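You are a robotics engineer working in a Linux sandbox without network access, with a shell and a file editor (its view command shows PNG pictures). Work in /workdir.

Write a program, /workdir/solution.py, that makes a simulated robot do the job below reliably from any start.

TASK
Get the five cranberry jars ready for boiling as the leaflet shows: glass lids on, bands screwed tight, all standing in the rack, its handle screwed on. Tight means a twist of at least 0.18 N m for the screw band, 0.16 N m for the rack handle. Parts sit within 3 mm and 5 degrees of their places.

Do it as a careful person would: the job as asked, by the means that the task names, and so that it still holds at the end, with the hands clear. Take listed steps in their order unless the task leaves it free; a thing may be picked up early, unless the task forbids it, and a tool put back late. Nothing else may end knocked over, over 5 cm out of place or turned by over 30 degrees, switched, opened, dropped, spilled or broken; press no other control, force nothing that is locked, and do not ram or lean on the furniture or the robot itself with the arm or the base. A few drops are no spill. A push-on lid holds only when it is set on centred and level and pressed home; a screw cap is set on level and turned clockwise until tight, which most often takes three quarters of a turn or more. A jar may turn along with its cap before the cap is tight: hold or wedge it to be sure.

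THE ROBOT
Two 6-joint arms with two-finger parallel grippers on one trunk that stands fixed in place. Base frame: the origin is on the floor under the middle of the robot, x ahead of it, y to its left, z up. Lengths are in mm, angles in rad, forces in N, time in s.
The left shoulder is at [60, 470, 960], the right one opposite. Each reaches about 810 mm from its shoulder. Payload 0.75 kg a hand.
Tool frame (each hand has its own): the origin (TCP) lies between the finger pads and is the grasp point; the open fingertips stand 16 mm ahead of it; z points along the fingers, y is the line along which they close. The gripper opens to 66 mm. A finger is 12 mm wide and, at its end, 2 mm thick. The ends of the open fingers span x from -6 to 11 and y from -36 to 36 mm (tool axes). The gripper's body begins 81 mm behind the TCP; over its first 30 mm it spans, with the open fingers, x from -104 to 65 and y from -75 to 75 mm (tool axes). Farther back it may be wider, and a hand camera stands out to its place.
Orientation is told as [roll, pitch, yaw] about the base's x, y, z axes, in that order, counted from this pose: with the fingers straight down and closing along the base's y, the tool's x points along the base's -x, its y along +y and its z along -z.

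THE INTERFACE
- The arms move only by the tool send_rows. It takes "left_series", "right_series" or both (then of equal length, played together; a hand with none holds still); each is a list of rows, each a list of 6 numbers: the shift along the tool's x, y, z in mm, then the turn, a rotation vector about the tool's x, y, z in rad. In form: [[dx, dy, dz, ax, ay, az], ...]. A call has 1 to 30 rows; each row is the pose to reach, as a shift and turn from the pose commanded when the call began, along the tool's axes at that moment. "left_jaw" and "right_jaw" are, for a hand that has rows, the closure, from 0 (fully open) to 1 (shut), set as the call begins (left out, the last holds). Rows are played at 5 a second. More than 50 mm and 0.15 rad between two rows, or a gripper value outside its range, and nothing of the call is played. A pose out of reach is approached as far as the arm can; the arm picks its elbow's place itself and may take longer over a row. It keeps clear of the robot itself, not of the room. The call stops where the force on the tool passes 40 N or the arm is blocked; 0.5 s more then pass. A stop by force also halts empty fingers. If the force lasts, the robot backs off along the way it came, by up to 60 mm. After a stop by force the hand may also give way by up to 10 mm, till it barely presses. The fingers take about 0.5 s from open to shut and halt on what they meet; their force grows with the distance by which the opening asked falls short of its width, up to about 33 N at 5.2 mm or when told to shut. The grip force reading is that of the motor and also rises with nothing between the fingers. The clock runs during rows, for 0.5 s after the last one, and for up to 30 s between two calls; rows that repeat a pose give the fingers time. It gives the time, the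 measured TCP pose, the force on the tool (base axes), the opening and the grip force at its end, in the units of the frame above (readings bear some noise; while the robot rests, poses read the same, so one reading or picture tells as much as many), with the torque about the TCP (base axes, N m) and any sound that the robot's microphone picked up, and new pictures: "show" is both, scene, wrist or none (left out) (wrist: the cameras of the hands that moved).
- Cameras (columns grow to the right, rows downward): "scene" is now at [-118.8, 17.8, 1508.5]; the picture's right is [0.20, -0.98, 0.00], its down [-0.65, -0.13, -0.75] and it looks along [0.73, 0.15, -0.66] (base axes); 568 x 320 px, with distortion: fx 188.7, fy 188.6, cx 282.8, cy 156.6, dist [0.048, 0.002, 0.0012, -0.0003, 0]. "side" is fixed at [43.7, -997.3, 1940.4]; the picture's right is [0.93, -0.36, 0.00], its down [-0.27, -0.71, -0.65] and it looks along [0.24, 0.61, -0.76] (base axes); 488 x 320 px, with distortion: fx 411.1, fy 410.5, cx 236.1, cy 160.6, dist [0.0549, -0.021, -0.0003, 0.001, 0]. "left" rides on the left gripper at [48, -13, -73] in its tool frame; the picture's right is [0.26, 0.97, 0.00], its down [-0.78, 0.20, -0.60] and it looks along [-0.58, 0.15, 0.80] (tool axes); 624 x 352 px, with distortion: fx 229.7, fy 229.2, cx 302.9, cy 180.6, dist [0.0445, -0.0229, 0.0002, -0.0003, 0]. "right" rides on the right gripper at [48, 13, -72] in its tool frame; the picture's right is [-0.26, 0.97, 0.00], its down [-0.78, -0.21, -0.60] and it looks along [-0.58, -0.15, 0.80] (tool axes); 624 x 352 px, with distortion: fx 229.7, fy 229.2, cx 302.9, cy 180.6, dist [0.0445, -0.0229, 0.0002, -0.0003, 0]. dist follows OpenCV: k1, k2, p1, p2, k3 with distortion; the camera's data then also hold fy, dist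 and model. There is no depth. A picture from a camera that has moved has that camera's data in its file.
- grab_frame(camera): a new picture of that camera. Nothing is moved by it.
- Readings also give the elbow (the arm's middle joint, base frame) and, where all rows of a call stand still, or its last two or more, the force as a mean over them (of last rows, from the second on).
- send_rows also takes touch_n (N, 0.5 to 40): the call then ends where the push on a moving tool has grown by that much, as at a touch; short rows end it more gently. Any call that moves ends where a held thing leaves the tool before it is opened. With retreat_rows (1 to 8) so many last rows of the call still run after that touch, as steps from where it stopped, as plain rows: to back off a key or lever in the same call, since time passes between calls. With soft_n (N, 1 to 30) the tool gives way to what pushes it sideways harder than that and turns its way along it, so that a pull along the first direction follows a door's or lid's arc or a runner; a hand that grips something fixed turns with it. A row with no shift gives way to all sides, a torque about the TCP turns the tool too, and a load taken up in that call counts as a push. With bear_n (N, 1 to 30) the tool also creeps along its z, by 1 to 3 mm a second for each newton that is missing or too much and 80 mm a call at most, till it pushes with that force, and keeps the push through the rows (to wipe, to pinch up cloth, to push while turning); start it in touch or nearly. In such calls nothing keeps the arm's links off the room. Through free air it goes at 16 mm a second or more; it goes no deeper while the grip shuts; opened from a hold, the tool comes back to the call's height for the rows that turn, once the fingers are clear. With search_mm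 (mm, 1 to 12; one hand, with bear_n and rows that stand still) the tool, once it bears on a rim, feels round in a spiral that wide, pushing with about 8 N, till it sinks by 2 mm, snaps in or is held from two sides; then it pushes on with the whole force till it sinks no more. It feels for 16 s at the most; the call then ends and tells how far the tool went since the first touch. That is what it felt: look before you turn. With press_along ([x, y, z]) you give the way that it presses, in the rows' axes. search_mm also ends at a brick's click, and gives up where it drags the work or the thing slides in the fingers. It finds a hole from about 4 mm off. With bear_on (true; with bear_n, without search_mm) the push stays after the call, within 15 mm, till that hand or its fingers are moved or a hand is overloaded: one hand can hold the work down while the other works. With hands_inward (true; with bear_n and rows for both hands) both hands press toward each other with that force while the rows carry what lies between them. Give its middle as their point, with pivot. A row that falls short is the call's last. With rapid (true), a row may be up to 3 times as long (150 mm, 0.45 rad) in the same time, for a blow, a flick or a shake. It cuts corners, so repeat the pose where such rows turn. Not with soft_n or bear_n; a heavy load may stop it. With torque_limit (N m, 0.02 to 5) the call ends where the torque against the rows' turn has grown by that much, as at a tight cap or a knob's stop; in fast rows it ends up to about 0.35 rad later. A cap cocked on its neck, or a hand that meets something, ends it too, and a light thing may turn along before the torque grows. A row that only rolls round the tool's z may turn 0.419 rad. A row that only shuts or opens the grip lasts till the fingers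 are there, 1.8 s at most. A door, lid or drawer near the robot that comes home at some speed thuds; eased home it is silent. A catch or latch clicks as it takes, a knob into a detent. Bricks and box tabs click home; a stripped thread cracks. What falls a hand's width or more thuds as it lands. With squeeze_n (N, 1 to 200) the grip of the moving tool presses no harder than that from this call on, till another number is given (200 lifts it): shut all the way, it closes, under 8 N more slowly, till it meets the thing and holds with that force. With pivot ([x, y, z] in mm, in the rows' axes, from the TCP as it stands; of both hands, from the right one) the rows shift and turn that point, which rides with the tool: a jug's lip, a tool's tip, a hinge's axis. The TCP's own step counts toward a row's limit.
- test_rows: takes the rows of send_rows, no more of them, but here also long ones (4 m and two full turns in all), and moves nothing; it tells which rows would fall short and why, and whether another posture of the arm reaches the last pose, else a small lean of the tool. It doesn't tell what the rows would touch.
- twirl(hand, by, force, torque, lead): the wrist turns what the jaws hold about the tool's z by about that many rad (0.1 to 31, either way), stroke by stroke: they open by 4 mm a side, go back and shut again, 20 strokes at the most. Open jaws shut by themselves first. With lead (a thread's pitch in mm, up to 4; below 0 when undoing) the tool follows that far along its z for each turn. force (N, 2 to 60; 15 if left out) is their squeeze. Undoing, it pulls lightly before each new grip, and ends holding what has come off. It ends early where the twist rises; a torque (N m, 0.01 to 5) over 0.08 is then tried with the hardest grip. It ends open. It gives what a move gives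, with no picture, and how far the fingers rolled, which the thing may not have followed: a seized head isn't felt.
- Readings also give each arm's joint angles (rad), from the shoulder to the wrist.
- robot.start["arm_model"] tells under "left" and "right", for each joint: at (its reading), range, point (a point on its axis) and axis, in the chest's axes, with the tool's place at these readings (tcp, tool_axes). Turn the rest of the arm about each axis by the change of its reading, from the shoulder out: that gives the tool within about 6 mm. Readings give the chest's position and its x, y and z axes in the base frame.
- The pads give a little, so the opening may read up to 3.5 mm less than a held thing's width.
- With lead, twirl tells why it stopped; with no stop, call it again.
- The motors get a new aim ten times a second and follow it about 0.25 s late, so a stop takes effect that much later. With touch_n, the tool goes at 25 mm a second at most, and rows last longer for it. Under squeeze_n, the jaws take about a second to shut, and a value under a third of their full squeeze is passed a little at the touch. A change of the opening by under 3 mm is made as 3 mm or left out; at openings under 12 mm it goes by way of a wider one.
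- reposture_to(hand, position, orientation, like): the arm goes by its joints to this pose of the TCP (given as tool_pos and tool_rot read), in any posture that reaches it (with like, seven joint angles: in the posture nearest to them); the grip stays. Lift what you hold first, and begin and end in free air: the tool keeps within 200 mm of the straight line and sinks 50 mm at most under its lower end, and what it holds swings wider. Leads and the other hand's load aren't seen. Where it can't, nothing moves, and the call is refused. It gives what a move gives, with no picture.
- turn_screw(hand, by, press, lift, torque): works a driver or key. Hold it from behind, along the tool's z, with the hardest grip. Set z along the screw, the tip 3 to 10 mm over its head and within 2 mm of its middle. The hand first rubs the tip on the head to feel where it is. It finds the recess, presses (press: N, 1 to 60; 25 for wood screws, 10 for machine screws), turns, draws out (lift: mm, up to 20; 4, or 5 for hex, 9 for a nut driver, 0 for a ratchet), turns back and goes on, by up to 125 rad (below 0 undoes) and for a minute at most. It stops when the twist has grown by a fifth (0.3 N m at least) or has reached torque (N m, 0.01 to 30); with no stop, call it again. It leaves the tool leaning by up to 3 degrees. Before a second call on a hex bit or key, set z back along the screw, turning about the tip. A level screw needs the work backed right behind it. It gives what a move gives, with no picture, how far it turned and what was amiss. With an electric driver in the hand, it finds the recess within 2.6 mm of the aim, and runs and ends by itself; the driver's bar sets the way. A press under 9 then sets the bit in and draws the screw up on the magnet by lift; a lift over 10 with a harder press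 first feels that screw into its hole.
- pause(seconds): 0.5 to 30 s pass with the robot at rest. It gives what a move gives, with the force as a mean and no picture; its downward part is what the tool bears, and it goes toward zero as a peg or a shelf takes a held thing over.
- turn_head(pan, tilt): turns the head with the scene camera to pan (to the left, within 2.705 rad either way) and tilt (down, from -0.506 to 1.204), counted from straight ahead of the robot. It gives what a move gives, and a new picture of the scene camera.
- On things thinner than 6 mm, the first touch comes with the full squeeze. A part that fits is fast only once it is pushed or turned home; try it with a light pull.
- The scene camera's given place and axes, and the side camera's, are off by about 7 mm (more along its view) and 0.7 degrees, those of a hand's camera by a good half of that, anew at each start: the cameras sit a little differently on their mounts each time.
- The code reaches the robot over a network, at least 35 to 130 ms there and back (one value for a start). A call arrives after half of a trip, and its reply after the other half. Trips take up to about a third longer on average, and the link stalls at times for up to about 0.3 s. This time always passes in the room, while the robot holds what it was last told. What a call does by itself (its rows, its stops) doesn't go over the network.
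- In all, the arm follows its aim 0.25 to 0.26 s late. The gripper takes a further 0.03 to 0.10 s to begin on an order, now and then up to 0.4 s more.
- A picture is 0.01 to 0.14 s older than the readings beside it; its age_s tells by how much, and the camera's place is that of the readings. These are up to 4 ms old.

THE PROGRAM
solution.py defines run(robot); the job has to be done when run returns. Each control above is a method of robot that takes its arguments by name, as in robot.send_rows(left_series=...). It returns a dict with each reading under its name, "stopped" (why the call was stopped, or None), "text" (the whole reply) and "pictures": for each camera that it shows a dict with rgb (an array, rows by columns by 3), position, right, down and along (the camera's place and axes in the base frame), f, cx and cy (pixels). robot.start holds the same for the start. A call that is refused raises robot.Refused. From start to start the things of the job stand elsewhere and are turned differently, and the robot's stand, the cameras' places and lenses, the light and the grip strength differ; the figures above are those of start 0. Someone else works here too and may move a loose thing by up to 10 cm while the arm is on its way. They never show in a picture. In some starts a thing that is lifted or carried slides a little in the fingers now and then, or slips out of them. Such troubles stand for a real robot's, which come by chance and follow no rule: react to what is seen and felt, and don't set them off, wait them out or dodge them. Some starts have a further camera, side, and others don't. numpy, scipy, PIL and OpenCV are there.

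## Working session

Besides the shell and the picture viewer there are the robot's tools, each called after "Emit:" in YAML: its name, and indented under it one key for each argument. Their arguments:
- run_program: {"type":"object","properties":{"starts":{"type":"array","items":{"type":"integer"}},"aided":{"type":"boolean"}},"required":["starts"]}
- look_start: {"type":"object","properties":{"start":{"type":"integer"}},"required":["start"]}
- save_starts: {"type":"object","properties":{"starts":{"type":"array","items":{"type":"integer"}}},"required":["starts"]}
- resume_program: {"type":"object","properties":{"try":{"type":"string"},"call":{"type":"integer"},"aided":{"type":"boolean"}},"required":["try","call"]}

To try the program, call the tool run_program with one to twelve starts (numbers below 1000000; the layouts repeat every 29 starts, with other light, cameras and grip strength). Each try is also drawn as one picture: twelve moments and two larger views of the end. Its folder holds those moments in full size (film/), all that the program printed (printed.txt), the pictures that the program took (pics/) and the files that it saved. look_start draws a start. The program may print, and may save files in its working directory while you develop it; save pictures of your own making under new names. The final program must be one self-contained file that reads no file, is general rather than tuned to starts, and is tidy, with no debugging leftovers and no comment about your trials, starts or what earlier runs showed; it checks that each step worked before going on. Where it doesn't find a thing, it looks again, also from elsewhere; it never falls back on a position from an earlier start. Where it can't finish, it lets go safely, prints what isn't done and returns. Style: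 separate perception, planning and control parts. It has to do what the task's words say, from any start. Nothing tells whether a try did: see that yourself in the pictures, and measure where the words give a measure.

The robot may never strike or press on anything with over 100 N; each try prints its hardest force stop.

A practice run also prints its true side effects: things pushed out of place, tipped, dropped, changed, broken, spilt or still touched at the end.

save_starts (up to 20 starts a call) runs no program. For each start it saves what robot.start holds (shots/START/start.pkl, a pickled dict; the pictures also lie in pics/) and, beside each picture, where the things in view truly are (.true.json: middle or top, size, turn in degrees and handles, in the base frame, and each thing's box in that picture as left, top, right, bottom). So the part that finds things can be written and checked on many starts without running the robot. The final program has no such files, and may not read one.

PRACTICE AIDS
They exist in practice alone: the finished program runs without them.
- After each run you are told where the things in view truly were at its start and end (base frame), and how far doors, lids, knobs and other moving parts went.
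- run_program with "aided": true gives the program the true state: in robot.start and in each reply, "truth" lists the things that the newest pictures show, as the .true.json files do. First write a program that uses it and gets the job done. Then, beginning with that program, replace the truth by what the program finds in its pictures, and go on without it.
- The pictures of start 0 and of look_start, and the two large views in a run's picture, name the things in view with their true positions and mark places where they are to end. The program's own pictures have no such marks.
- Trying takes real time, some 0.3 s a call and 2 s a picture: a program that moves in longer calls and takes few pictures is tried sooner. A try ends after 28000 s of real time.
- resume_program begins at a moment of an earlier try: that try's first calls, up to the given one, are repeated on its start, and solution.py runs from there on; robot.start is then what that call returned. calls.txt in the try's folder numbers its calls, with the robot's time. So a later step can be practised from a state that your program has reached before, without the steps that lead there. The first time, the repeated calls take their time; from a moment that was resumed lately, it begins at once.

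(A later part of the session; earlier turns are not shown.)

```bash
cd /workdir; cat src/d_find.py src/e_world.py
```

```text
# ======================================================================================
# Perception: finding things, and the errors of the joints
# ======================================================================================

CELL = 2.0  # size of a cell in the maps of the workspace
JOINT_ERROR = np.array([0.015, 0.01, 0.012, 0.035, 0.02, 0.04])  # typical lasting errors of the readings
JOINT_SCATTER = np.array([0.001, 0.001, 0.001, 0.002, 0.002, 0.002])  # and what differs from pose to pose
MAP_SIZE = tuple(((WORKSPACE[1] - WORKSPACE[0]) / CELL).astype(int))


def vote_map(camera, edges, shape, height, blur=3.0):
    """For each cell, about the share of a shape's circles that shows with its foot there."""
    rays, onward, weights = edges
    votes, length = np.zeros(np.prod(MAP_SIZE)), 0.0
    for radius, z, part in shape.rings:
        points = camera.hit(rays, height + z)
        steps = camera.hit(onward, height + z) - points
        worth = weights * np.minimum(np.linalg.norm(steps, axis=1), 5.0)
        across = np.cross(unit(steps), UP)
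        for outward in (across, -across):
            centres = points - radius * outward
            near = ((camera.position - centres) * outward).sum(1) > 0
            cells = np.round((centres[:, :2] - WORKSPACE[0]) / CELL).astype(int)
            valid = ((cells >= 0) & (cells < MAP_SIZE)).all(1) & ((part == "all") | (near != (part == "far")))
            votes += np.bincount(np.ravel_multi_index(cells[valid].T, MAP_SIZE), worth[valid], len(votes))
        length += np.pi * radius * (2 if part == "all" else 1)
    return ndimage.gaussian_filter(votes.reshape(MAP_SIZE), blur / CELL) * 2 * np.pi * (blur / CELL) ** 2 / length


def peaks(scores, least, most):
    """The cells that score best within their surroundings, best first."""
    cells = np.argwhere((scores == ndimage.maximum_filter(scores, 15)) & (scores > least))
    return cells[np.argsort(-scores[tuple(cells.T)])[:most]]


def cell_point(cell, height):
    return np.r_[WORKSPACE[0] + CELL * cell, height]


def surface_colours(view, thing, rings, camera=None):
    """The colours that a view shows along circles on a thing (given like a shape's rings)."""
    camera = camera or view.camera
    points = outline(Thing(Shape("probe", 0, 0, rings, ()), thing.foot, thing.axis), camera.position, 2.5)[0]
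    return sample(view.colour, camera.project(points[view.shows(points, camera)]))


def looks_right(view, thing, camera=None):
    """Whether outline and colours are those of that kind of thing."""
    if thing is None:
        return False
    shape = thing.shape
    if shape is RACK:
        return thing.match > 0.35
    if shape is JAR:
        rings = ((27.0, 17.0, "facing"), (27.0, 38.0, "facing"), (8.0, 54.0, "all"), (16.0, 54.0, "all"))
        red, green, blue = surface_colours(view, thing, rings, camera).T
        cranberry = (red - green > 0.25 * (red + green + 10)) & (blue > 0.8 * green)
        return thing.match > 0.36 and cranberry.sum() > 0.1 * len(red) + 3
    middle, rim = (surface_colours(view, thing, [(radius, shape.height, "all") for radius in radii], camera).mean(1)
                   for radii in ((5.0, 10.0, 15.0), (shape.radius - 4.5,)))
    if min(len(middle), len(rim)) < 8:
        return False
    if shape is BAND:
        return thing.match > 0.66 and np.median(middle) < 0.75 * np.median(rim)
    level = np.median(middle)
    return thing.match > 0.5 and level > 110 and np.percentile(np.abs(np.r_[middle, rim] - level), 80) < 0.07 * level


def detect(view, shapes, looseness=1.0):
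    """All things of these shapes that one view shows standing on the table or the trays."""
    camera, edges, found = view.camera, view.edge_rays(), []
    for shape in shapes:
        for cell in peaks(vote_map(camera, edges, shape, TRAY), 0.17 if shape is JAR else 0.3, 10):
            fit = track([view], Thing(shape, cell_point(cell, TRAY)), spread([3, 3, 6 * looseness], 0.025 * looseness),
                        blurs=(2,), least=0.5)
            if looks_right(view, fit):
                found.append(fit)
    found.sort(key=lambda thing: -thing.match)
    return [thing for i, thing in enumerate(found) if all(gap(thing.foot, other.foot) > 30 for other in found[:i])]


def find_rack(view, stages, looseness=1.0, blocks=()):
    """The rack, where a rim shows together with what its five wells hold; else None."""
    camera, edges = view.camera, view.edge_rays()
    votes = {stage: np.minimum(vote_map(camera, edges, STAGES[stage][0], TABLE + STAGES[stage][1], 4.0), 0.5)
             for stage in set(stages)}
    racks = [Thing(RACK, np.zeros(3), yaw=yaw, stages=stages)
             for yaw in np.arange(0, np.pi * (2 if len(votes) > 1 else 0.4), 0.07)]
    scores = np.array([sum(np.roll(votes[stage], -np.round(rack.part(well).foot[:2] / CELL).astype(int), (0, 1))
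                           for well, stage in enumerate(stages)) for rack in racks])
    fits = [track([view], replace(racks[scores[:, cell[0], cell[1]].argmax()], foot=cell_point(cell, TABLE)),
                  spread([4, 4, 8 * looseness], 0.03 * looseness, 0.05), blocks=blocks, least=0.5)
            for cell in peaks(scores.max(0) + vote_map(camera, edges, RACK, TABLE, 5.0), 0.6, 2)]
    return max((fit for fit in fits if looks_right(view, fit)), key=lambda fit: fit.match, default=None)


def blackness(colours):
    brightest = colours.max(-1)
    return np.clip((130 - brightest) / 70, 0, 1) * np.clip(2.5 - 7 * np.ptp(colours, axis=-1) / (brightest + 25), 0, 1)


def black_spots(views, height, blocks):
    """Places at a height that the views show black."""
    cells = np.indices(MAP_SIZE)[:, ::2, ::2]
    points = np.c_[WORKSPACE[0] + CELL * cells.reshape(2, -1).T, np.full(cells[0].size, height)]
    black, count = np.zeros(len(points)), np.full(len(points), 0.7)
    for view in views:
        seen = view.shows(points, blocks=blocks)
        black[seen] += blackness(sample(view.colour, view.camera.project(points[seen])))
        count += seen
    scores = ndimage.gaussian_filter((black / count).reshape(cells[0].shape), 3.5 / CELL)
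    return [cell_point(2 * cell, height) for cell in peaks(scores, 0.2, 4)]


def rod_contrast(views, knobs, axes, blocks):
    """From 0 to 1 for each pose of the handle: how its rod stands out from what is on both sides."""
    rods = knobs[:, None] - np.linspace(18, 88, 15)[:, None] * axes[:, None]
    total, count = 0.0, 10.0
    for view in views:
        camera = view.camera
        aside = unit(np.cross(axes[:, None], rods - camera.position))
        seen = view.shows(rods.reshape(-1, 3), camera, blocks).reshape(rods.shape[:2])
        seen &= np.abs(unit(rods - camera.position) @ axes[:, :, None])[..., 0] < 0.93
        left, *rod, right = (sample(view.colour, camera.project(rods + step * aside)) for step in (-8, -1.5, 1.5, 8))
        ridge = np.linalg.norm(np.array(rod) - (left + right) / 2, axis=-1).max(0) - np.linalg.norm(left - right, axis=-1)
        total, count = total + (np.clip(ridge / 35, 0, 1) * seen).sum(1), count + seen.sum(1)
    return total / count


def find_handle(views, others):
    """The handle, standing on its peg or lying: a black knob from which a rod leads to a socket."""
    lying = [unit(heading(angle) + 0.07 * UP) for angle in np.arange(0, 2 * np.pi, 0.05)]
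    shifts, fits = np.linspace(-6, 6, 5), []
    for height, poses in ((TRAY + KNOB, [(x * X + y * Y, UP) for x in shifts for y in shifts]),
                          (TRAY + HANDLE.radius, [(step * np.cross(axis, UP), axis) for axis in lying for step in shifts])):
        steps, axes = np.array(poses).transpose(1, 0, 2)
        for spot in black_spots(views, height, others):
            contrast = rod_contrast(views, spot + steps, axes, others)
            best = contrast.argmax()
            guess = Thing(HANDLE, spot + steps[best] - KNOB * axes[best], axes[best])
            fit = track(views, guess, spread([3, 3, 2], 0.03, 0.03), blocks=others, least=0.6)
            if fit is not None and fit.match > 0.3 and contrast[best] > 0.3:
                fits.append(fit)
    return max(fits, key=lambda fit: fit.match, default=None)


Fix = namedtuple("Fix", "view shape height local")  # a thing's top: its true height, and where a camera saw it


def fixes_of(view, thing):
    camera = view.camera
    parts, floor = ([thing.part(well) for well in range(5)], TABLE) if thing.shape is RACK else ([thing], TRAY)
    return [Fix(view, part.shape, floor + part.shape.height, (part.at(part.shape.height) - camera.position) @ camera.axes)
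            for part in parts]


def calibrate_joints(calibrations, fixes):
    """Find the joints' errors for which all views agree on where things are, and on their heights.

    Gives the number of pairs of sightings that then agree.
    """
    views = list(dict.fromkeys(fix.view for fix in fixes))
    owner = np.array([views.index(fix.view) for fix in fixes])
    kinds = np.array([fix.shape.name for fix in fixes])
    first, second = np.nonzero((kinds[:, None] == kinds) & (owner[:, None] < owner))
    spreads = np.r_[JOINT_ERROR, JOINT_ERROR, np.tile(JOINT_SCATTER, len(views))]
    errors = np.zeros((2 + len(views), 6))  # of both arms, then what each single view adds
    for width in np.repeat((22, 14, 8, 5, 3), 3):
        points, slopes, depths = [], np.zeros((len(fixes), 3, *errors.shape)), []
        for i, fix in enumerate(fixes):
            calibration, own = fix.view.calibration, 2 + owner[i]
            arm, joints = SIDES.index(calibration.side), fix.view.joints + errors[own]
            camera = calibration.camera(joints)
            ray = camera.axes @ fix.local
            point = camera.hit(ray, fix.height)
            motion = jacobian(calibration.side, joints + calibration.offsets, point)
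            motion[:2] -= np.outer(ray[:2] / ray[2], motion[2])
            slopes[i, :, arm] = slopes[i, :, own] = motion
            points.append([point[0], point[1], camera.position[2] + ray[2] - fix.height])
            depths.append([-ray[2], np.linalg.norm(ray)])
        points, slopes, (drop, distance) = np.array(points), slopes.reshape(len(fixes), 3, -1), np.array(depths).T
        noise = 0.3 + 0.0015 * distance ** 2 / drop
        apart, variance = (points[first] - points[second])[:, :2], noise[first] ** 2 + noise[second] ** 2
        alike = np.exp(-(apart ** 2).sum(1) / (2 * (width ** 2 + 2 * variance)))
        company = np.bincount(np.r_[first, second], np.r_[alike, alike], len(fixes))
        weights = np.r_[np.repeat(2 * alike / (variance + 0.1 * width ** 2) / (1 + company[first]), 2),
                        1 / ((0.025 * drop) ** 2 + points[:, 2] ** 2)]
        rows = np.vstack([(slopes[first] - slopes[second])[:, :2].reshape(-1, errors.size), slopes[:, 2]])
        pull = rows.T * weights
        errors -= np.linalg.solve(pull @ rows + np.diag(spreads ** -2.0),
                                  pull @ np.r_[apart.ravel(), points[:, 2]] + errors.ravel() / spreads ** 2).reshape(-1, 6)
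        for calibration, offsets in zip(calibrations, errors):
            calibration.offsets = offsets.copy()
    return int((alike > 0.5).sum())


class World:
    """What is known of the things: the loose parts, the handle, and the rack with its contents."""

    def __init__(self):
        self.loose, self.handle, self.rack = [], None, None

    def survey(self, views):
        """Calibrate both arms on these views, and take in the things on which several agree."""
        fixes = [fix for view in views for thing in detect(view, (JAR, LID, BAND)) + [find_rack(view, (EMPTY,) * 5)]
                 if thing is not None for fix in fixes_of(view, thing)]
        calibrations = {view.calibration.side: view.calibration for view in views}
        calibrate_joints([calibrations[side] for side in SIDES], fixes)
        places = [fix.view.camera.hit(fix.view.camera.axes @ fix.local, fix.height) for fix in fixes]
        groups = [(fix.shape, [there for other, there in zip(fixes, places) if other.shape is fix.shape and gap(here, there) < 8])
                  for fix, here in zip(fixes, places) if fix.shape is not WELL]
        for shape, group in sorted(groups, key=lambda entry: -len(entry[1])):
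            foot = np.mean(group, axis=0) * FLAT + TRAY * UP
            if len(group) > 1 and all(gap(foot, thing.foot) > 35 for thing in self.loose):
                self.loose.append(Thing(shape, foot))
        racks = [find_rack(view, (EMPTY,) * 5, 0.3) for view in views if any(fix.view is view and fix.shape is WELL for fix in fixes)]
        self.rack = max((rack for rack in racks if rack is not None), key=lambda rack: rack.match, default=None)
        self.seek_handle(views)

    def seek_handle(self, views):
        self.handle = find_handle(views, self.loose + (self.rack.jars() if self.rack else []))
        return self.handle

    def notice(self, view):
        """Take in the loose parts that a view shows from near by."""
        for thing in detect(view, (JAR, LID, BAND), 0.6):
            in_rack = self.rack is not None and gap(thing.foot, self.rack.foot) < RACK.radius
            if not in_rack and np.linalg.norm(thing.foot - view.camera.position) < 420:
                known = [other for other in self.loose if gap(other.foot, thing.foot) < 35]
                if not known:
                    self.loose.append(Thing(thing.shape, thing.foot * FLAT + TRAY * UP))
                elif known[0].shape is thing.shape and gap(known[0].foot, thing.foot) > 8:
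                    known[0].foot = thing.foot * FLAT + TRAY * UP

    def measure(self, view, thing):
        """A loose part as a close view shows it, standing on tray or table; None if it is gone."""
        blocks = [other for other in self.loose if other is not thing and other.shape is JAR]
        fit = track([view], thing, spread([4, 4, 4], 0.015), blocks=blocks, least=0.4)
        if not looks_right(view, fit):
            return None
        floor = min((TABLE, TRAY), key=lambda height: abs(height - fit.foot[2]))
        if abs(fit.foot[2] - floor) > 5:
            return fit
        top = view.camera.hit(fit.at(thing.shape.height) - view.camera.position, floor + thing.shape.height)
        return track([view], Thing(thing.shape, top - thing.shape.height * UP), spread([1, 1, 0]), (), blocks)

    def follow_rack(self, view, blocks=()):
        """Update the rack's place from a view; False if the view does not show it."""
        expected = replace(self.rack, foot=self.rack.foot * FLAT + TABLE * UP, axis=UP)
        fit = track([view], expected, spread([3, 3, 1.5], 0.006, 0.03), blocks=blocks, least=0.25)
        if not looks_right(view, fit):
            fit = find_rack(view, self.rack.stages, 0.3, blocks)
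        self.rack = fit or self.rack
        return fit is not None

    def advance(self, well, stage):
        self.rack.stages = self.rack.stages[:well] + (stage,) + self.rack.stages[well + 1:]

    def obstacles(self, but=None):
        """Upright cylinders (x, y, radius, top) round all things but one, or all but one well."""
        things = [thing for thing in self.loose if thing is not but]
        if self.rack is not None:
            things += [self.rack.part(well) for well in range(5) if well != but]
        cylinders = [[*thing.foot[:2], max(thing.shape.radius, 27), thing.foot[2] + thing.shape.height] for thing in things]
        if self.handle is not None and self.handle is not but:
            cylinders += [[*self.handle.at(z)[:2], radius, self.handle.at(z)[2] + radius]
                          for z, radius in ((10, 12), (35, 10), (55, 10), (80, 10), (KNOB, 19))]
        return np.array(cylinders).reshape(-1, 4)

    def measure_part(self, view, well, stage, modes, blocks=()):
        """The uppermost part that a well holds at a stage, as a view shows it; None if it does not."""
        fit = track([view], self.rack.part(well, stage), modes, (2,), self.rack.jars(but=well) + list(blocks), least=0.4)
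        return fit if looks_right(view, fit) else None


def measure_held(views, held):
    """A thing in the hand as the views show it. The pads keep it in their middle, but it may slide and pivot."""
    modes = np.diag([2.5, 0.5, 2.0, 0.012, 0.04, 0.0])[:5]
    fit = track(views, held, modes, in_hand=True, least=0.25)
    return fit if fit is not None and fit.match > 0.3 else held


def sits_right(part, nominal):
    """Whether a part that was seen stands level in its place."""
    return (part is not None and gap(part.foot, nominal.foot) < 4.5 and abs(part.foot[2] - nominal.foot[2]) < 3.5
            and part.axis @ nominal.axis > np.cos(0.07))
```

```bash
cd /workdir; cat src/f_plan.py src/g_arm.py
```

```text
# ======================================================================================
# Planning: grasps, places and ways
# ======================================================================================

REACH = 588.0  # from shoulder to wrist, with the elbow still bent
ROLL_LIMIT = 2.95
OPEN = 66.0
STAND_OFF = 48.0  # how far behind a grasp the hand stops to look
RACK_PLACE = np.array([300.0, 0.0, TABLE])  # where both hands reach the wells with upright fingers
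HANDOVER = np.array([330.0, -30.0, 960.0])

# How a thing is held: the fingertips' height over its foot, and the opening that the jaws then read.
Grip = namedtuple("Grip", "height width")
GRIPS = {JAR: Grip(38.0, 53.1), LID: Grip(7.5, 47.1), BAND: Grip(6.0, 54.2), RACK: Grip(9.0, 21.0),
         HANDLE: Grip(105.0, 32.2)}
ROD_GRIP = Grip(50.0, 4.6)
ON_AXIS = FINGERTIP * [0.25, 1, 1]  # where the fingers hold what the wrist is to turn


def azimuth(side, point):
    return bearing(point - SHOULDER[side])


def nearer_side(point):
    return "left" if point[1] >= 0 else "right"


def parking(side):
    position = np.array([290.0, 440.0 * OUTWARD[side], 1020.0])
    return position, fingers_down(azimuth(side, position))


def lookouts(side):
    """Poses from which a hand camera sees its half of the table, with the wrist turned in many ways."""
    edge = 520.0 if side == "left" else 400.0
    poses = []
    for x, y, z, lean, yaw in ((540, edge, 975, 0, -1.6), (410, 210, 980, 0, 0.2), (420, 40, 950, 0, -0.1),
                               (380, 0, 980, 0.15, 0.9), (390, edge - 230, 1010, 0, 0.7)):
        position = np.array([x, y * OUTWARD[side], z], float)
        toward = azimuth(side, position)
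        poses.append((position, fingers_down(toward + yaw * OUTWARD[side], lean, toward)))
    return poses


def view_of(side, point, height=190.0, yaw=0.0):
    """A pose from which the hand camera looks down on a point, past the open fingers."""
    toward = azimuth(side, point)
    position = point * FLAT + (TABLE + height) * UP - 15 * heading(toward + yaw)
    return position, fingers_down(toward + yaw, lean_for(side, position, toward, 0.0), toward)


def in_reach(side, position, axes, back=STAND_OFF, reach=REACH):
    wrists = position - np.outer([HAND, HAND + back], axes[:, 2])
    return np.linalg.norm(wrists - SHOULDER[side], axis=1).max() <= reach


def lean_for(side, position, toward, back=STAND_OFF, reach=REACH):
    """The least lean of the fingers to a compass angle with which the TCP gets to a position."""
    return next((lean for lean in np.arange(0, 0.8, 0.02)
                 if in_reach(side, position, fingers_down(toward, lean, toward), back, reach)), 0.8)


def hand_points(opening):
    """Points on the outside of the fingers, the camera and the gripper's body, in the tool frame."""
    half = opening / 2
    sections = ((15, half + 3, -2, 9), (-5, half + 10, -8, 13), (-25, half + 17, -15, 17), (-50, half + 32, -24, 24),
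                (-62, 38, 30, 72), (-81, 75, -104, 65))
    return np.array([[x, y * sign, z] for z, y, back, front in sections
                     for x in np.linspace(back, front, 2 + (front - back) // 35) for sign in (-1, 0, 1) if sign or z < -60])


def held_points(held):
    """Points on the outside of a thing in the hand, in the tool frame."""
    across = unit(np.cross(held.axis, Y))
    rim = [np.cos(angle) * across + np.sin(angle) * Y for angle in np.arange(0, 2 * np.pi, np.pi / 6)]
    return np.array([held.at(height) + radius * out for radius, height, _ in held.shape.rings for out in rim])


def clearance(points, obstacles):
    """The least distance of points from the cylinders, and from the upright things behind the workspace."""
    beside = np.linalg.norm(points[:, None, :2] - obstacles[:, :2], axis=2) - obstacles[:, 2]
    behind = WORKSPACE[1][0] + 10 + 0.5 * (points[:, 2] - TABLE) - points[:, 0]
    return min(np.maximum(beside, points[:, 2:] - obstacles[:, 3]).min(initial=np.inf), behind.min())


def easiest(side, poses, opening, obstacles):
    """Of the poses in reach, the one that best unites room for the hand with an unstrained wrist."""
    def strain(pose):
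        position, axes = pose
        room = clearance(position + hand_points(opening) @ axes.T, obstacles)
        return 1.5 * max(0.0, 12 - room) + 25 * np.arccos(min(1.0, -axes[2, 2])) + 2 * abs(inverse(side, *pose)[5])

    return min((pose for pose in poses if in_reach(side, *pose, reach=REACH + 6)), key=strain, default=None)


def plan_grasp(side, thing, seat, obstacles):
    """The tool's pose for taking a standing thing such that it can also be set on `seat`."""
    height = GRIPS[thing.shape].height
    point, target = thing.at(height), seat + (height + FINGERTIP[2]) * UP
    least = lean_for(side, target, azimuth(side, seat))
    poses = []
    for yaw in azimuth(side, point) + np.linspace(-1.6, 1.6, 33):
        lean = max(least, lean_for(side, point - fingers_down(yaw) @ FINGERTIP * [1, 1, 0.8], yaw))
        axes = fingers_down(yaw, lean, yaw)
        poses.append((point + 3 * np.sin(lean) * UP - axes @ FINGERTIP, axes))
    return easiest(side, poses, OPEN, obstacles)


def plan_standing_grasp(side, handle):
    """The tool's pose for taking the standing handle by its knob, as upright as can be."""
    point, toward = handle.at(GRIPS[HANDLE].height), azimuth(side, handle.foot)
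    axes = fingers_down(toward, lean_for(side, point + FINGERTIP[2] * UP, toward, 20.0, REACH + 8), toward)
    return point - axes @ ON_AXIS, axes


def plan_rod_grasp(side, handle):
    """The tool's pose for taking the lying handle by its rod, with the camera over the socket."""
    point, toward = handle.at(ROD_GRIP.height) - 7.5 * UP, azimuth(side, handle.foot)
    yaw = toward + np.clip(wrap(bearing(handle.axis) - toward), -ROLL_LIMIT, ROLL_LIMIT)
    axes = fingers_down(yaw, lean_for(side, point + FINGERTIP[2] * UP, toward), toward)
    return point - axes @ FINGERTIP, axes


def choose_well(rack, stage, thing, side):
    """Jars fill the far wells first, so that none is carried over another; other parts go to the arm's side."""
    wells = [well for well in range(5) if rack.stages[well] == stage - 1]
    if stage == FILLED:
        return max(wells, key=lambda well: gap(rack.part(well).foot, thing.foot))
    return min(wells, key=lambda well: min(gap(rack.part(well).foot, thing.foot) - 1000 * (gap(rack.part(well).foot, thing.foot) < 30),
                                           gap(rack.part(well).foot, SHOULDER[side])))


def free_spot(side, obstacles):
    """A place on the bare table, on that arm's side, that is far from all things."""
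    spots = [np.array([x, y * OUTWARD[side], TABLE]) for x in (270.0, 320.0) for y in np.arange(180.0, 341.0, 40.0)]
    return max(spots, key=lambda spot: min(80.0, clearance(spot[None], obstacles)))


def upright(held, axes):
    """Tool axes near the given ones in which the held thing stands upright."""
    tilt = np.cross(axes @ held.axis, UP)
    return turn(unit(tilt) * np.arcsin(min(1.0, np.linalg.norm(tilt)))) @ axes


def plan_setting(side, held, seat, obstacles):
    """The tool's pose for setting the held thing upright on a seat."""
    turns = [upright(held, fingers_down(yaw)) for yaw in azimuth(side, seat) + np.linspace(-1.6, 1.6, 33)]
    return easiest(side, [(seat - axes @ held.foot, axes) for axes in turns], OPEN, obstacles)


def wound_back(side, point):
    """Upright tool axes from which the wrist can roll clockwise for nearly a full turn."""
    return fingers_down(azimuth(side, point) + ROLL_LIMIT - 0.08)


def plan_handover(held):
    """The left tool's pose for offering the knob of the handle that it holds by the rod."""
    axes = fingers_down(-np.pi / 2, np.pi / 4, -np.pi / 2) @ turn(np.cross(held.axis, -X))
    return HANDOVER - axes @ held.at(KNOB), axes


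def plan_knob_grasp(handle):
    """The right tool's pose for taking the offered handle by its knob, in line with its rod."""
    axes = fingers_down(np.pi / 2, np.pi / 4, np.pi / 2)
    axes = turn(np.cross(axes[:, 2], -handle.axis)) @ axes
    return handle.at(GRIPS[HANDLE].height) - axes @ ON_AXIS, axes


def joint_line(side, joints, position, axes, step, swing=0.1):
    """Joint angles along a straight way of the tool, in steps of that length and angle at most."""
    start, start_axes = forward(side, joints)
    roll = inverse(side, position, axes)[5]

    def joints_at(share):
        along = unit(start_axes[:, 2] + share * (axes[:, 2] - start_axes[:, 2]))
        across = unit(np.cross(Y, along))
        wrist = start + share * (position - start) - HAND * along - SHOULDER[side]
        wrist *= min(1.0, (REACH + 10) / np.linalg.norm(wrist))
        arm = inverse(side, SHOULDER[side] + wrist + HAND * along, np.c_[across, np.cross(along, across), along])
        return np.r_[arm[:5], joints[5] + share * (roll - joints[5])]

    count = int(np.linalg.norm(position - start) / step) + 1
    for _ in range(6):
        path = [joints_at(share) for share in np.arange(1, count + 1) / count]
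        frames = [start_axes] + [forward(side, pose)[1] for pose in path]
        widest = max(np.linalg.norm(turn_of(a.T @ b)) for a, b in zip(frames, frames[1:]))
        if widest <= swing:
            break
        count = int(count * widest / swing) + 1
    return path


def plan_way(side, joints, position, axes, points, obstacles, step):
    """Joint angles that take the tool up, across and down, with its `points` clear of all things."""
    height = -np.inf
    for pose in joint_line(side, joints, position, axes, 10.0, 0.08):
        tcp, turned = forward(side, pose)
        offsets = points @ turned.T
        near = np.linalg.norm((tcp + offsets)[:, None, :2] - obstacles[:, :2], axis=2) < obstacles[:, 2] + 12
        floor = np.where(near, obstacles[:, 3] + 15, 0).max(axis=1, initial=TRAY + 28)
        height = max(height, (floor - offsets[:, 2]).max())
    start, start_axes = forward(side, joints)
    path = [joints]
    if start[2] < height - 2:
        path += joint_line(side, joints, start * FLAT + height * UP, start_axes, 20.0)
        path += path[-1:]
    path += joint_line(side, path[-1], position * FLAT + max(height, position[2]) * UP, axes, step)
    if position[2] < height - 2:
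        path += path[-1:] + joint_line(side, path[-1], position, axes, 20.0)
    return path[1:]


def probing_pattern(spacing):
    """Offsets at which to try a part that has not sunk in, nearest first."""
    return [np.zeros(3)] * 2 + [ring * spacing * heading(angle) for ring, count in ((1, 6), (2, 10))
                                for angle in np.arange(count) * 2 * np.pi / count]


# ======================================================================================
# Control: one arm
# ======================================================================================

STIFFNESS = np.array([43.0, 265.0, 227.0, 10.0, 37.0, 10.0])  # of the joints, N m per rad
ROLL = np.eye(6)[5]
TIGHTENING = 0.25  # N m beyond the wrist's friction; the job asks for 0.18 at most


class Setback(Exception):
    """A step did not work, but may when it is begun anew."""


class Impasse(Exception):
    """The job cannot be finished."""


def sag(joints):
    """How far each joint rests from its command under the arm's weight."""
    return np.array([0.0, 0.0105 + 0.024 * np.sin(joints[1]), 0.008, 0.0, 0.001, 0.0])


def friction(joints):
    """How far friction holds each joint back behind a moving command."""
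    return np.array([0.004, 0.55 * sag(joints)[1], 0.008, 0.0025, 0.002, 0.0065])


class Arm:
    """Moves one arm by its true joint angles, making up for their errors, sag and friction."""

    def __init__(self, robot, state, side):
        self.robot, self.state, self.side = robot, state, side
        self.calibration = Calibration(side, robot.start)
        self.clockwise = -OUTWARD[side]  # the sign of the last joint's clockwise roll
        self.lag = sag(self.readings)  # readings less commands
        self.held, self.held_width = None, 0.0  # what the hand carries, in the tool frame

    @property
    def readings(self):
        return read_joints(self.state, self.side)

    @property
    def joints(self):
        return self.readings + self.calibration.offsets

    @property
    def pose(self):
        return forward(self.side, self.joints)

    @property
    def width(self):
        return self.state[self.side + "_grip_width"]

    def point(self, local):
        position, axes = self.pose
        return position + axes @ local

    def send(self, commands, opening=None, **options):
        """Play joint commands as rows of the tool. Tells why the call was stopped, if it was."""
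        position, axes = forward(self.side, self.readings - self.lag)
        poses = [forward(self.side, command) for command in commands]
        options[self.side + "_series"] = [np.r_[(p - position) @ axes, turn_of(axes.T @ r)].round(6).tolist() for p, r in poses]
        if opening is not None:
            options[self.side + "_jaw"] = 1 - opening / OPEN
        self.state.update(self.robot.send_rows(**options))
        stopped = self.state["stopped"]
        self.lag = 0.3 * sag(self.readings) if stopped else self.readings - commands[-1]
        if self.held is not None and self.width < 0.6 * self.held_width:
            name, self.held = self.held.shape.name, None
            raise Setback(f"the {name} slipped out of the fingers")
        return stopped

    def follow(self, path, haste=0.8, **options):
        """Take the joints through a path; commands lead each joint by its friction, at the rate `haste`."""
        while len(path) > 25:
            stopped, path = self.follow(path[:20], haste, opening=options.get("opening")), path[20:]
            if stopped:
                return stopped
        start = aim = self.readings
        slack, way, commands = self.lag - sag(start), np.zeros(6), []
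        for goal in np.array(path) - self.calibration.offsets:
            moving = np.abs(goal - aim) > 0.0012
            way, aim = np.where(moving, np.sign(goal - aim), way), np.where(moving, goal, aim)
            slack = slack + moving * haste * (-way * friction(goal) - slack)
            commands.append(aim - sag(goal) - slack)
        stopped = self.send(commands, **options)
        if not stopped:
            end = self.readings
            slack = np.clip(self.lag - sag(end), -friction(end), friction(end))
            self.lag = sag(end) + np.where((np.abs(end - start) > 0.002) & (way != 0), -way * friction(end), slack)
        return stopped

    def move(self, position, axes, step=12.0, swing=0.1, **options):
        return self.follow(joint_line(self.side, self.joints, position, axes, step, swing), **options)

    def shift(self, way, step=12.0):
        position, axes = self.pose
        return self.move(position + way, axes, step)

    def view_after(self, path, **options):
        """Follow a path, and take a picture with the hand's camera at its end."""
        if self.follow(path + path[-1:], show="wrist", **options):
            raise Setback("the arm was stopped on its way")
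        return View(self.calibration, self.state)

    def steer(self, local, target, free):
        """Joint angles that put a point of the hand on a target by moving only the `free` joints."""
        joints = self.joints
        for _ in range(3):
            position, axes = forward(self.side, joints)
            point = position + axes @ local
            joints[free] += np.linalg.solve(jacobian(self.side, joints, point)[:len(free), free], (target - point)[:len(free)])
        return joints

    def trim(self, local, target, tolerance, tries=3):
        """Bring a point of the hand over a target with the wrist alone, which has little friction."""
        for _ in range(tries):
            if gap(self.point(local), target) > tolerance:
                self.follow([self.steer(local, target, [3, 4])] * 2, haste=0.5)

    def sink(self, local, target, step=4.0, **options):
        """Lower a point of the hand to a target without reversing a heavy joint. Gives the height left."""
        start = self.point(local)
        count = int(np.linalg.norm(target - start) / step) + 1
        path = [self.steer(local, point, [1, 3, 4]) for point in np.linspace(start, target, count + 1)[1:]]
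        self.follow(path + path[-1:], **options)
        return self.point(local)[2] - target[2]

    def nudge(self, change, rows, **options):
        """Change the joints' commands by that much, wherever the joints then get to."""
        return self.send(self.readings - self.lag + np.linspace(0 * change, change, rows + 1)[1:], **options)

    def grip(self, opening):
        if opening > 0:
            self.held = None
        self.nudge(np.zeros(6), 2 if opening > 0 else 3, opening=opening)

    def press(self, force):
        """Push down with about that many newtons more."""
        torques = jacobian(self.side, self.joints, self.pose[0]).T @ (-force * UP) / 1000
        self.nudge(torques / STIFFNESS, 3)

    def relax(self):
        """Take all load off the joints, so that the hand stays where it is when it lets go."""
        self.nudge(self.lag - sag(self.readings), 2)

    def roll(self, angle, step, **options):
        """Roll the hand clockwise about its axis. Tells whether the torque stopped it."""
        stopped = self.nudge(self.clockwise * angle * ROLL, int(abs(angle) / step) + 1, **options)
        return bool(stopped) and "torque" in stopped

    def roll_left(self):
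        return ROLL_LIMIT - self.clockwise * self.readings[5]

    def wind_back(self):
        for share in (0.5, 1.0):
            self.roll(share * (self.roll_left() - 2 * ROLL_LIMIT + 0.05), 0.4)

    def stroke(self, force):
        """Press and turn clockwise as far as the wrist goes. Gives the angle, and whether it ended tight.

        A stop in the quick turn counts only if a slow turn from a relaxed wrist meets the full torque.
        """
        start, tight = self.roll_left(), False
        self.press(force)
        while self.roll_left() > 0.7 and not tight:
            stiff = self.roll(min(self.roll_left() - 0.5, 2.75), 0.26, torque_limit=0.8 * TIGHTENING)
            if stiff or self.state["stopped"] or self.state[self.side + "_wrist_torque"][2] > 0.3:
                self.relax()
                self.press(force)
                tight = self.roll(min(self.roll_left(), 0.6), 0.05, torque_limit=TIGHTENING)
        self.relax()
        return start - self.roll_left(), tight
```

```bash
cd /workdir; cat src/h_job.py
```

```text
# ======================================================================================
# Control: the job
# ======================================================================================

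# How far a part sinks once it is in line with its seat, and the step of the search for that line.
Fit = namedtuple("Fit", "depth spacing")
FITS = {JAR: Fit(17.0, 2.5), LID: Fit(4.8, 2.0), BAND: Fit(10.0, 1.8), HANDLE: Fit(8.5, 2.0)}
STUD_TOP = 22.0


class Job:
    """The leaflet's steps. Each is checked, and begun anew if it did not work."""

    def __init__(self, robot):
        state = dict(robot.start)
        self.arms = {side: Arm(robot, state, side) for side in SIDES}
        self.world = World()
        self.handle_tight = False

    def work(self):
        self.attempt(self.survey)
        self.attempt(self.draw_rack)
        for stage in (FILLED, COVERED, BANDED):
            while min(self.world.rack.stages) < stage:
                self.attempt(self.bring_part, stage)
        for well in sorted(range(5), key=lambda well: -self.world.rack.part(well).foot[1]):
            self.attempt(self.tighten_band, well)
        self.attempt(self.fit_handle)

    def attempt(self, step, *arguments):
        reason = None
        for _ in range(7):
            try:
                if reason is not None:
                    self.free_hands()
                return step(*arguments)
            except Setback as setback:
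                reason = setback
                print("Once more, as", reason)
        raise Impasse(reason)

    def unfinished(self):
        stages = self.world.rack.stages if self.world.rack else (EMPTY,) * 5
        tasks = {FILLED: "jars to stand in the rack", COVERED: "lids to put on", BANDED: "bands to put on",
                 TIGHT: "bands to screw tight"}
        counts = {task: sum(reached < stage for reached in stages) for stage, task in tasks.items()}
        counts["handle to screw on"] = int(not self.handle_tight)
        return [f"{count} {task}" for task, count in counts.items() if count]

    # Moving about

    def way(self, arm, position, axes):
        points = hand_points(OPEN if arm.held is None else arm.width)
        if arm.held is not None:
            points = np.vstack([points, held_points(arm.held)])
        step = 34.0 if arm.held is None else 28.0
        return plan_way(arm.side, arm.joints, position, axes, points, self.world.obstacles(), step)

    def park(self, arm):
        position, axes = parking(arm.side)
        if np.linalg.norm(arm.pose[0] - position) > 40:
            arm.follow(self.way(arm, position, axes))

    def take_arm(self, side):
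        """That arm, once the other one is out of its way."""
        self.park(self.arms["left" if side == "right" else "right"])
        return self.arms[side]

    def look(self, arm, position, axes):
        return arm.view_after(self.way(arm, position, axes), opening=OPEN if arm.held is None else None)

    def views_around(self, first_side):
        """Pictures of the whole table, one after the other."""
        for side in sorted(SIDES, key=lambda side: side != first_side):
            arm = self.take_arm(side)
            near = [view_of(side, np.array([250.0, y * OUTWARD[side], 0.0]), 230.0) for y in (330, 100)]
            for pose in lookouts(side) + near:
                yield self.look(arm, *pose)

    # Taking and letting go

    def take(self, arm, position, axes, grip, opening=OPEN):
        """Lower the open fingers round a thing and close them."""
        tips, start = position + axes @ FINGERTIP, arm.pose
        arm.move(position + 4 * UP, axes, step=10.0, opening=opening)
        if arm.point(FINGERTIP)[2] - tips[2] < 9:
            arm.trim(FINGERTIP, tips, 1.5, tries=2)
            for _ in range(2):
                if arm.point(FINGERTIP)[2] - tips[2] > 1.0:
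                    arm.sink(FINGERTIP, tips)
        if arm.point(FINGERTIP)[2] - tips[2] < 4:
            arm.grip(0.0)
            if abs(arm.width - grip.width) < 3.5:
                return
            arm.grip(opening)
        arm.move(*start)
        raise Setback("the fingers did not get round the thing")

    def pick_up(self, arm, thing, position, axes, grip, opening=OPEN):
        self.take(arm, position, axes, grip, opening)
        held = thing.in_frame(*arm.pose)
        held.foot[1], held.axis = 0.0, unit(held.axis * [1, 0, 1])
        arm.held, arm.held_width = held, arm.width

    def let_go(self, arm, opening=OPEN):
        """Open the fingers, draw them back and look at what they held."""
        position, axes = arm.pose
        arm.grip(opening)
        return arm.view_after(joint_line(arm.side, arm.joints, position - STAND_OFF * axes[:, 2], axes, 12.0))

    def set_aside(self, arm):
        """Stand what the hand holds on a free spot of the table."""
        held = arm.held
        spot = free_spot(arm.side, self.world.obstacles())
        axes = fingers_down(azimuth(arm.side, spot))
        if abs(held.axis[2]) > 0.5:
            axes = upright(held, axes)
        points = held_points(held)
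        lowest = points[(points @ axes.T)[:, 2].argmin()]
        arm.follow(self.way(arm, spot + 30 * UP - axes @ lowest, axes))
        arm.move(spot - 2 * UP - axes @ lowest, axes, step=6.0)
        self.world.notice(self.let_go(arm))

    def free_hands(self):
        """After a setback: set down what is held, and look at the table under the hands."""
        for arm in self.arms.values():
            if arm.held is not None:
                self.set_aside(arm)
            elif arm.width < OPEN - 10 and self.world.rack is not None:
                self.world.notice(self.look(arm, *view_of(arm.side, arm.pose[0])))

    # The rack

    def survey(self):
        views = []
        for side in reversed(SIDES):
            arm, replies = self.take_arm(side), []
            for pose in lookouts(side):
                self.look(arm, *pose)
                replies.append(dict(arm.state))
            calibrate_mount(arm.calibration, [View(arm.calibration, reply) for reply in replies])
            views += [View(arm.calibration, reply) for reply in replies]
        self.world = World()
        self.world.survey(views)
        if self.world.rack is None:
            raise Setback("the rack was not seen")

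    def keep_track_of_rack(self, arm, view, blocks=()):
        """Update the rack's place; if the view does not show it, look from above and from around."""
        if self.world.follow_rack(view, blocks):
            return
        for offset in (0 * X, 80 * X, 80 * Y, -80 * Y):
            position, axes = view_of(arm.side, self.world.rack.foot + offset, 260.0)
            if self.world.follow_rack(self.look(arm, position, axes)):
                return
        raise Setback("the rack is not where it was")

    def draw_rack(self):
        """Draw the rack by the collar of its stud out from between the trays, to where both hands reach it."""
        world = self.world
        arm = self.take_arm(nearer_side(world.rack.foot))

        def grasp(centre):
            point, toward = centre * FLAT + (TABLE + GRIPS[RACK].height) * UP, azimuth(arm.side, centre)
            axes = fingers_down(toward, lean_for(arm.side, point + FINGERTIP[2] * UP, toward), toward)
            return point - axes @ FINGERTIP, axes

        for _ in range(3):
            expected = world.rack.foot
            position, axes = grasp(expected)
            self.keep_track_of_rack(arm, self.look(arm, position - 70 * axes[:, 2], axes))
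            if gap(world.rack.foot, expected) < 10:
                break
        self.take(arm, *grasp(world.rack.foot), GRIPS[RACK], opening=46.0)
        for centre in (np.array([RACK_PLACE[0], world.rack.foot[1], TABLE]), RACK_PLACE):
            arm.move(*grasp(centre), step=14.0, swing=0.04)
        world.rack.foot = arm.point(FINGERTIP) * FLAT + TABLE * UP
        arm.grip(46.0)
        self.keep_track_of_rack(arm, self.look(arm, *view_of(arm.side, world.rack.foot, 170.0)))
        if gap(world.rack.foot, RACK_PLACE) > 20:
            raise Setback("the rack did not follow the hand")

    # Jars, lids and bands

    def next_part(self, shape):
        """The loose part of that shape that is nearest to the rack."""
        def known():
            return [thing for thing in self.world.loose if thing.shape is shape]

        views = self.views_around("left" if shape is JAR else "right")
        while not known():
            view = next(views, None)
            if view is None:
                raise Setback(f"no loose {shape.name} was found")
            self.world.notice(view)
        return min(known(), key=lambda thing: gap(thing.foot, self.world.rack.foot))

    def bring_part(self, stage):
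        world = self.world
        thing = self.next_part(STAGES[stage][0])
        arm = self.take_arm(nearer_side(thing.foot))
        well = choose_well(world.rack, stage, thing, arm.side)
        self.fetch(arm, thing, world.rack.part(well, stage).foot)
        self.insert(arm, lambda: self.aim_at_well(arm, well, stage))
        view = self.let_go(arm)
        world.advance(well, stage)
        world.follow_rack(view)
        part = world.measure_part(view, well, stage, spread([2.5, 2.5, 2.5], 0.05))
        if not sits_right(part, world.rack.part(well)):
            world.advance(well, stage - 1)
            world.loose += [part] if part is not None else []
            raise Setback(f"the {thing.shape.name} does not sit right")

    def fetch(self, arm, thing, seat):
        """Look at a loose part from close by, and take it if it is still there."""
        world, grasp = self.world, None
        for _ in range(4):
            before, grasp = grasp, plan_grasp(arm.side, thing, seat, world.obstacles(but=thing))
            if grasp is None:
                raise Impasse(f"a {thing.shape.name} is out of reach")
            position, axes = grasp
            if before is not None and gap(position, before[0]) < 10 and np.abs(axes - before[1]).max() < 0.25:
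                break
            view = self.look(arm, position - STAND_OFF * axes[:, 2], axes)
            seen = world.measure(view, thing)
            if seen is None:
                world.loose.remove(thing)
                world.notice(view)
                world.notice(self.look(arm, *view_of(arm.side, thing.foot)))
                raise Setback(f"the {thing.shape.name} is not where it was")
            thing.foot = seen.foot
            world.notice(view)
        self.pick_up(arm, thing, *grasp, GRIPS[thing.shape])
        world.loose.remove(thing)

    def aim_at_well(self, arm, well, stage):
        """Look at the held part and at what it is to sit on. Gives its seat."""
        world = self.world
        viewpoint = np.array([0.0, 0.0, 45.0] if stage == FILLED else [12.0, -55.0 * OUTWARD[arm.side], 50.0])
        for _ in range(4):
            expected = world.rack.part(well, stage).foot
            setting = plan_setting(arm.side, arm.held, expected, world.obstacles(but=well))
            if setting is None:
                raise Setback("the well is out of reach with this grasp")
            position, axes = setting
            view = self.look(arm, position - axes @ viewpoint, axes)
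            arm.held = measure_held([view], arm.held)
            blocks = [arm.held.from_frame(*view.tool)]
            self.keep_track_of_rack(arm, view, blocks)
            seat = world.rack.part(well, stage).foot
            if gap(seat, expected) < 10:
                base = world.measure_part(view, well, stage - 1, spread([1.5, 1.5, 0]), blocks) if stage > FILLED else None
                return seat if base is None else base.foot * FLAT + seat[2] * UP
        raise Setback("the rack does not keep its place")

    def insert(self, arm, aim):
        """Lower the held part onto the seat that `aim` finds, trying round it until the part sinks in."""
        depth, spacing = FITS[arm.held.shape]
        seat = None
        for count, offset in enumerate(probing_pattern(spacing)):
            if count < 2 or count % 4 == 0:
                seat = aim()
            foot, axes, target = arm.held.foot, upright(arm.held, arm.pose[1]), seat + offset
            above = [target + (depth + height) * UP - axes @ foot for height in (15, 6)]
            path = joint_line(arm.side, arm.joints, above[0], axes, 14.0)
            arm.follow(path + joint_line(arm.side, path[-1], above[1], axes, 5.0))
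            arm.trim(foot, target, 0.6, tries=4)
            arm.sink(foot, target + max(depth - 8, -3) * UP, step=3.0)
            if arm.point(foot)[2] - seat[2] < depth - min(depth / 2, 3.5):
                if arm.point(foot)[2] - seat[2] > 0.5:
                    arm.sink(foot, target - 2.5 * UP)
                if arm.point(foot)[2] - seat[2] < 4:
                    return seat
            arm.shift((seat[2] + depth + 15 - arm.point(foot)[2]) * UP, step=7.0)
        raise Setback(f"the {arm.held.shape.name} does not sink in")

    # Screwing

    def screw_tight(self, arm, centre, force, least, most, turned=0.0):
        """Turn what the fingers hold, stroke by stroke, until it is tight; let go of it."""
        width = arm.width
        while True:
            if arm.roll_left() < 1.0:
                arm.grip(min(OPEN, width + 24))
                arm.wind_back()
                arm.trim(ON_AXIS, centre, 1.0, tries=2)
                arm.grip(0.0)
            angle, tight = arm.stroke(force)
            turned += angle
            if tight or turned > most:
                view = self.let_go(arm)
                if not tight:
                    raise Setback("the thread does not come tight")
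                return view

    def tighten_band(self, well):
        world = self.world
        arm = self.take_arm(nearer_side(world.rack.part(well).foot))
        for _ in range(4):
            expected = world.rack.part(well).foot
            axes = wound_back(arm.side, expected)
            view = self.look(arm, expected + (GRIPS[BAND].height + STAND_OFF) * UP - axes @ FINGERTIP, axes)
            self.keep_track_of_rack(arm, view)
            band = world.measure_part(view, well, BANDED, spread([2.0, 2.0, 2.0], 0.02))
            if band is not None and gap(band.foot, expected) < 10:
                break
        else:
            raise Setback("the band is not seen on its jar")
        centre = band.foot * FLAT + (world.rack.part(well).foot[2] + GRIPS[BAND].height + 1) * UP
        self.take(arm, centre - axes @ ON_AXIS, axes, GRIPS[BAND])
        view = self.screw_tight(arm, centre, 26.0, 4.0, 16.0)
        world.advance(well, TIGHT)
        world.follow_rack(view)
        if not sits_right(world.measure_part(view, well, TIGHT, spread([2.5, 2.5, 2.5], 0.05)), world.rack.part(well)):
            world.advance(well, BANDED)
            raise Setback("the band is not screwed down")

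    # The handle

    def locate_handle(self):
        world = self.world
        if world.handle is not None:
            middle = world.handle.at(ROD_GRIP.height)
            arm = self.take_arm(nearer_side(middle))
            height = world.handle.at(KNOB)[2] - TABLE + 130
            world.seek_handle([self.look(arm, *view_of(arm.side, middle, height, yaw)) for yaw in (-0.7, 0.7)])
        views, seen = self.views_around("left"), []
        while world.handle is None:
            seen = seen[-2:] + [next(views, None)]
            if seen[-1] is None:
                raise Setback("the handle was not found")
            world.seek_handle(seen)
        return world.handle

    def fetch_handle(self):
        """Take the handle by its knob: directly if it stands, else by way of the other hand. Gives the arm."""
        handle = self.locate_handle()
        standing = handle.axis[2] > 0.7
        arm = self.take_arm(nearer_side(handle.foot) if standing else "left")
        plan = plan_standing_grasp if standing else plan_rod_grasp
        position, axes = plan(arm.side, handle)
        view = self.look(arm, position - STAND_OFF * axes[:, 2], axes)
        handle = track([view], handle, spread([3.0, 3.0, 1.2], 0.012, 0.0 if standing else 0.04))
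        if handle is None or handle.match < 0.28:
            raise Setback("the handle is not where it was")
        self.pick_up(arm, handle, *plan(arm.side, handle), *((GRIPS[HANDLE], OPEN) if standing else (ROD_GRIP, 32.0)))
        self.world.handle = None
        arm.shift((30.0 if standing else 90.0) * UP, step=10.0)
        return arm if standing else self.hand_over(arm, self.arms["right"])

    def hand_over(self, giver, taker):
        giver.follow(self.way(giver, *plan_handover(giver.held)))
        handle = giver.held.from_frame(*giver.pose)
        position, axes = plan_knob_grasp(handle)
        taker.follow(self.way(taker, position - 120 * axes[:, 2], axes), opening=OPEN)
        view = taker.view_after(joint_line(taker.side, taker.joints, position - 45 * axes[:, 2], axes, 16.0))
        seen = track([view], handle, spread([3.0, 3.0, 3.0], 0.02, 0.02))
        handle = seen if seen is not None and seen.match > 0.25 else handle
        position, axes = plan_knob_grasp(handle)
        taker.move(position, axes, step=8.0)
        taker.grip(0.0)
        if abs(taker.width - GRIPS[HANDLE].width) > 3.5:
            taker.grip(OPEN)
            taker.shift(-100 * axes[:, 2])
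            self.park(taker)
            raise Setback("the knob was missed")
        held = handle.in_frame(*taker.pose)
        held.foot[1], held.axis = 0.0, unit(held.axis * [1, 0, 1])
        giver.grip(40.0)
        taker.held, taker.held_width = held, taker.width
        giver.shift(-70 * giver.pose[1][:, 2], step=15.0)
        self.park(giver)
        return taker

    def aim_at_stud(self, arm):
        """Look at the held handle over the bare table and over the rack. Gives the seat of its socket."""
        world, views = self.world, []
        for offset in (150 * OUTWARD[arm.side] * Y - 20 * X, 0 * X):
            spot = world.rack.foot * FLAT + offset + (TABLE + 100) * UP
            axes = upright(arm.held, wound_back(arm.side, spot))
            views.append(self.look(arm, spot - axes @ arm.held.foot, axes))
        arm.held = measure_held(views, arm.held)
        self.keep_track_of_rack(arm, views[-1], [arm.held.from_frame(*views[-1].tool)])
        return world.rack.at(STUD_TOP - FITS[HANDLE].depth)

    def fit_handle(self):
        arm = self.fetch_handle()
        for _ in range(3):
            seat = self.insert(arm, lambda: self.aim_at_stud(arm))
            turned, tight = arm.stroke(8.0)
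            height = arm.pose[0][2]
            arm.press(-10.0)
            caught = arm.pose[0][2] - height < 3.5
            arm.relax()
            if caught:
                self.screw_tight(arm, seat, 8.0, 10.0, 32.0, turned)
                self.handle_tight = True
                return
        raise Setback("the handle's thread does not catch")

    def leave(self):
        """Set down what is still held, and take the hands clear."""
        for arm in sorted(self.arms.values(), key=lambda arm: abs(arm.pose[0][1])):
            try:
                if arm.held is not None:
                    self.set_aside(arm)
                arm.grip(OPEN)
                self.park(arm)
            except (Setback, arm.robot.Refused) as reason:
                print(f"The {arm.side} hand could not be taken clear: {reason}")


def run(robot):
    job = Job(robot)
    try:
        job.work()
    except (Impasse, robot.Refused) as reason:
        print("Stopping, as", reason)
    job.leave()
    left = job.unfinished()
    print("Not done: " + ", ".join(left) if left else "Done: five closed jars stand in the rack, and its handle is on.")
```

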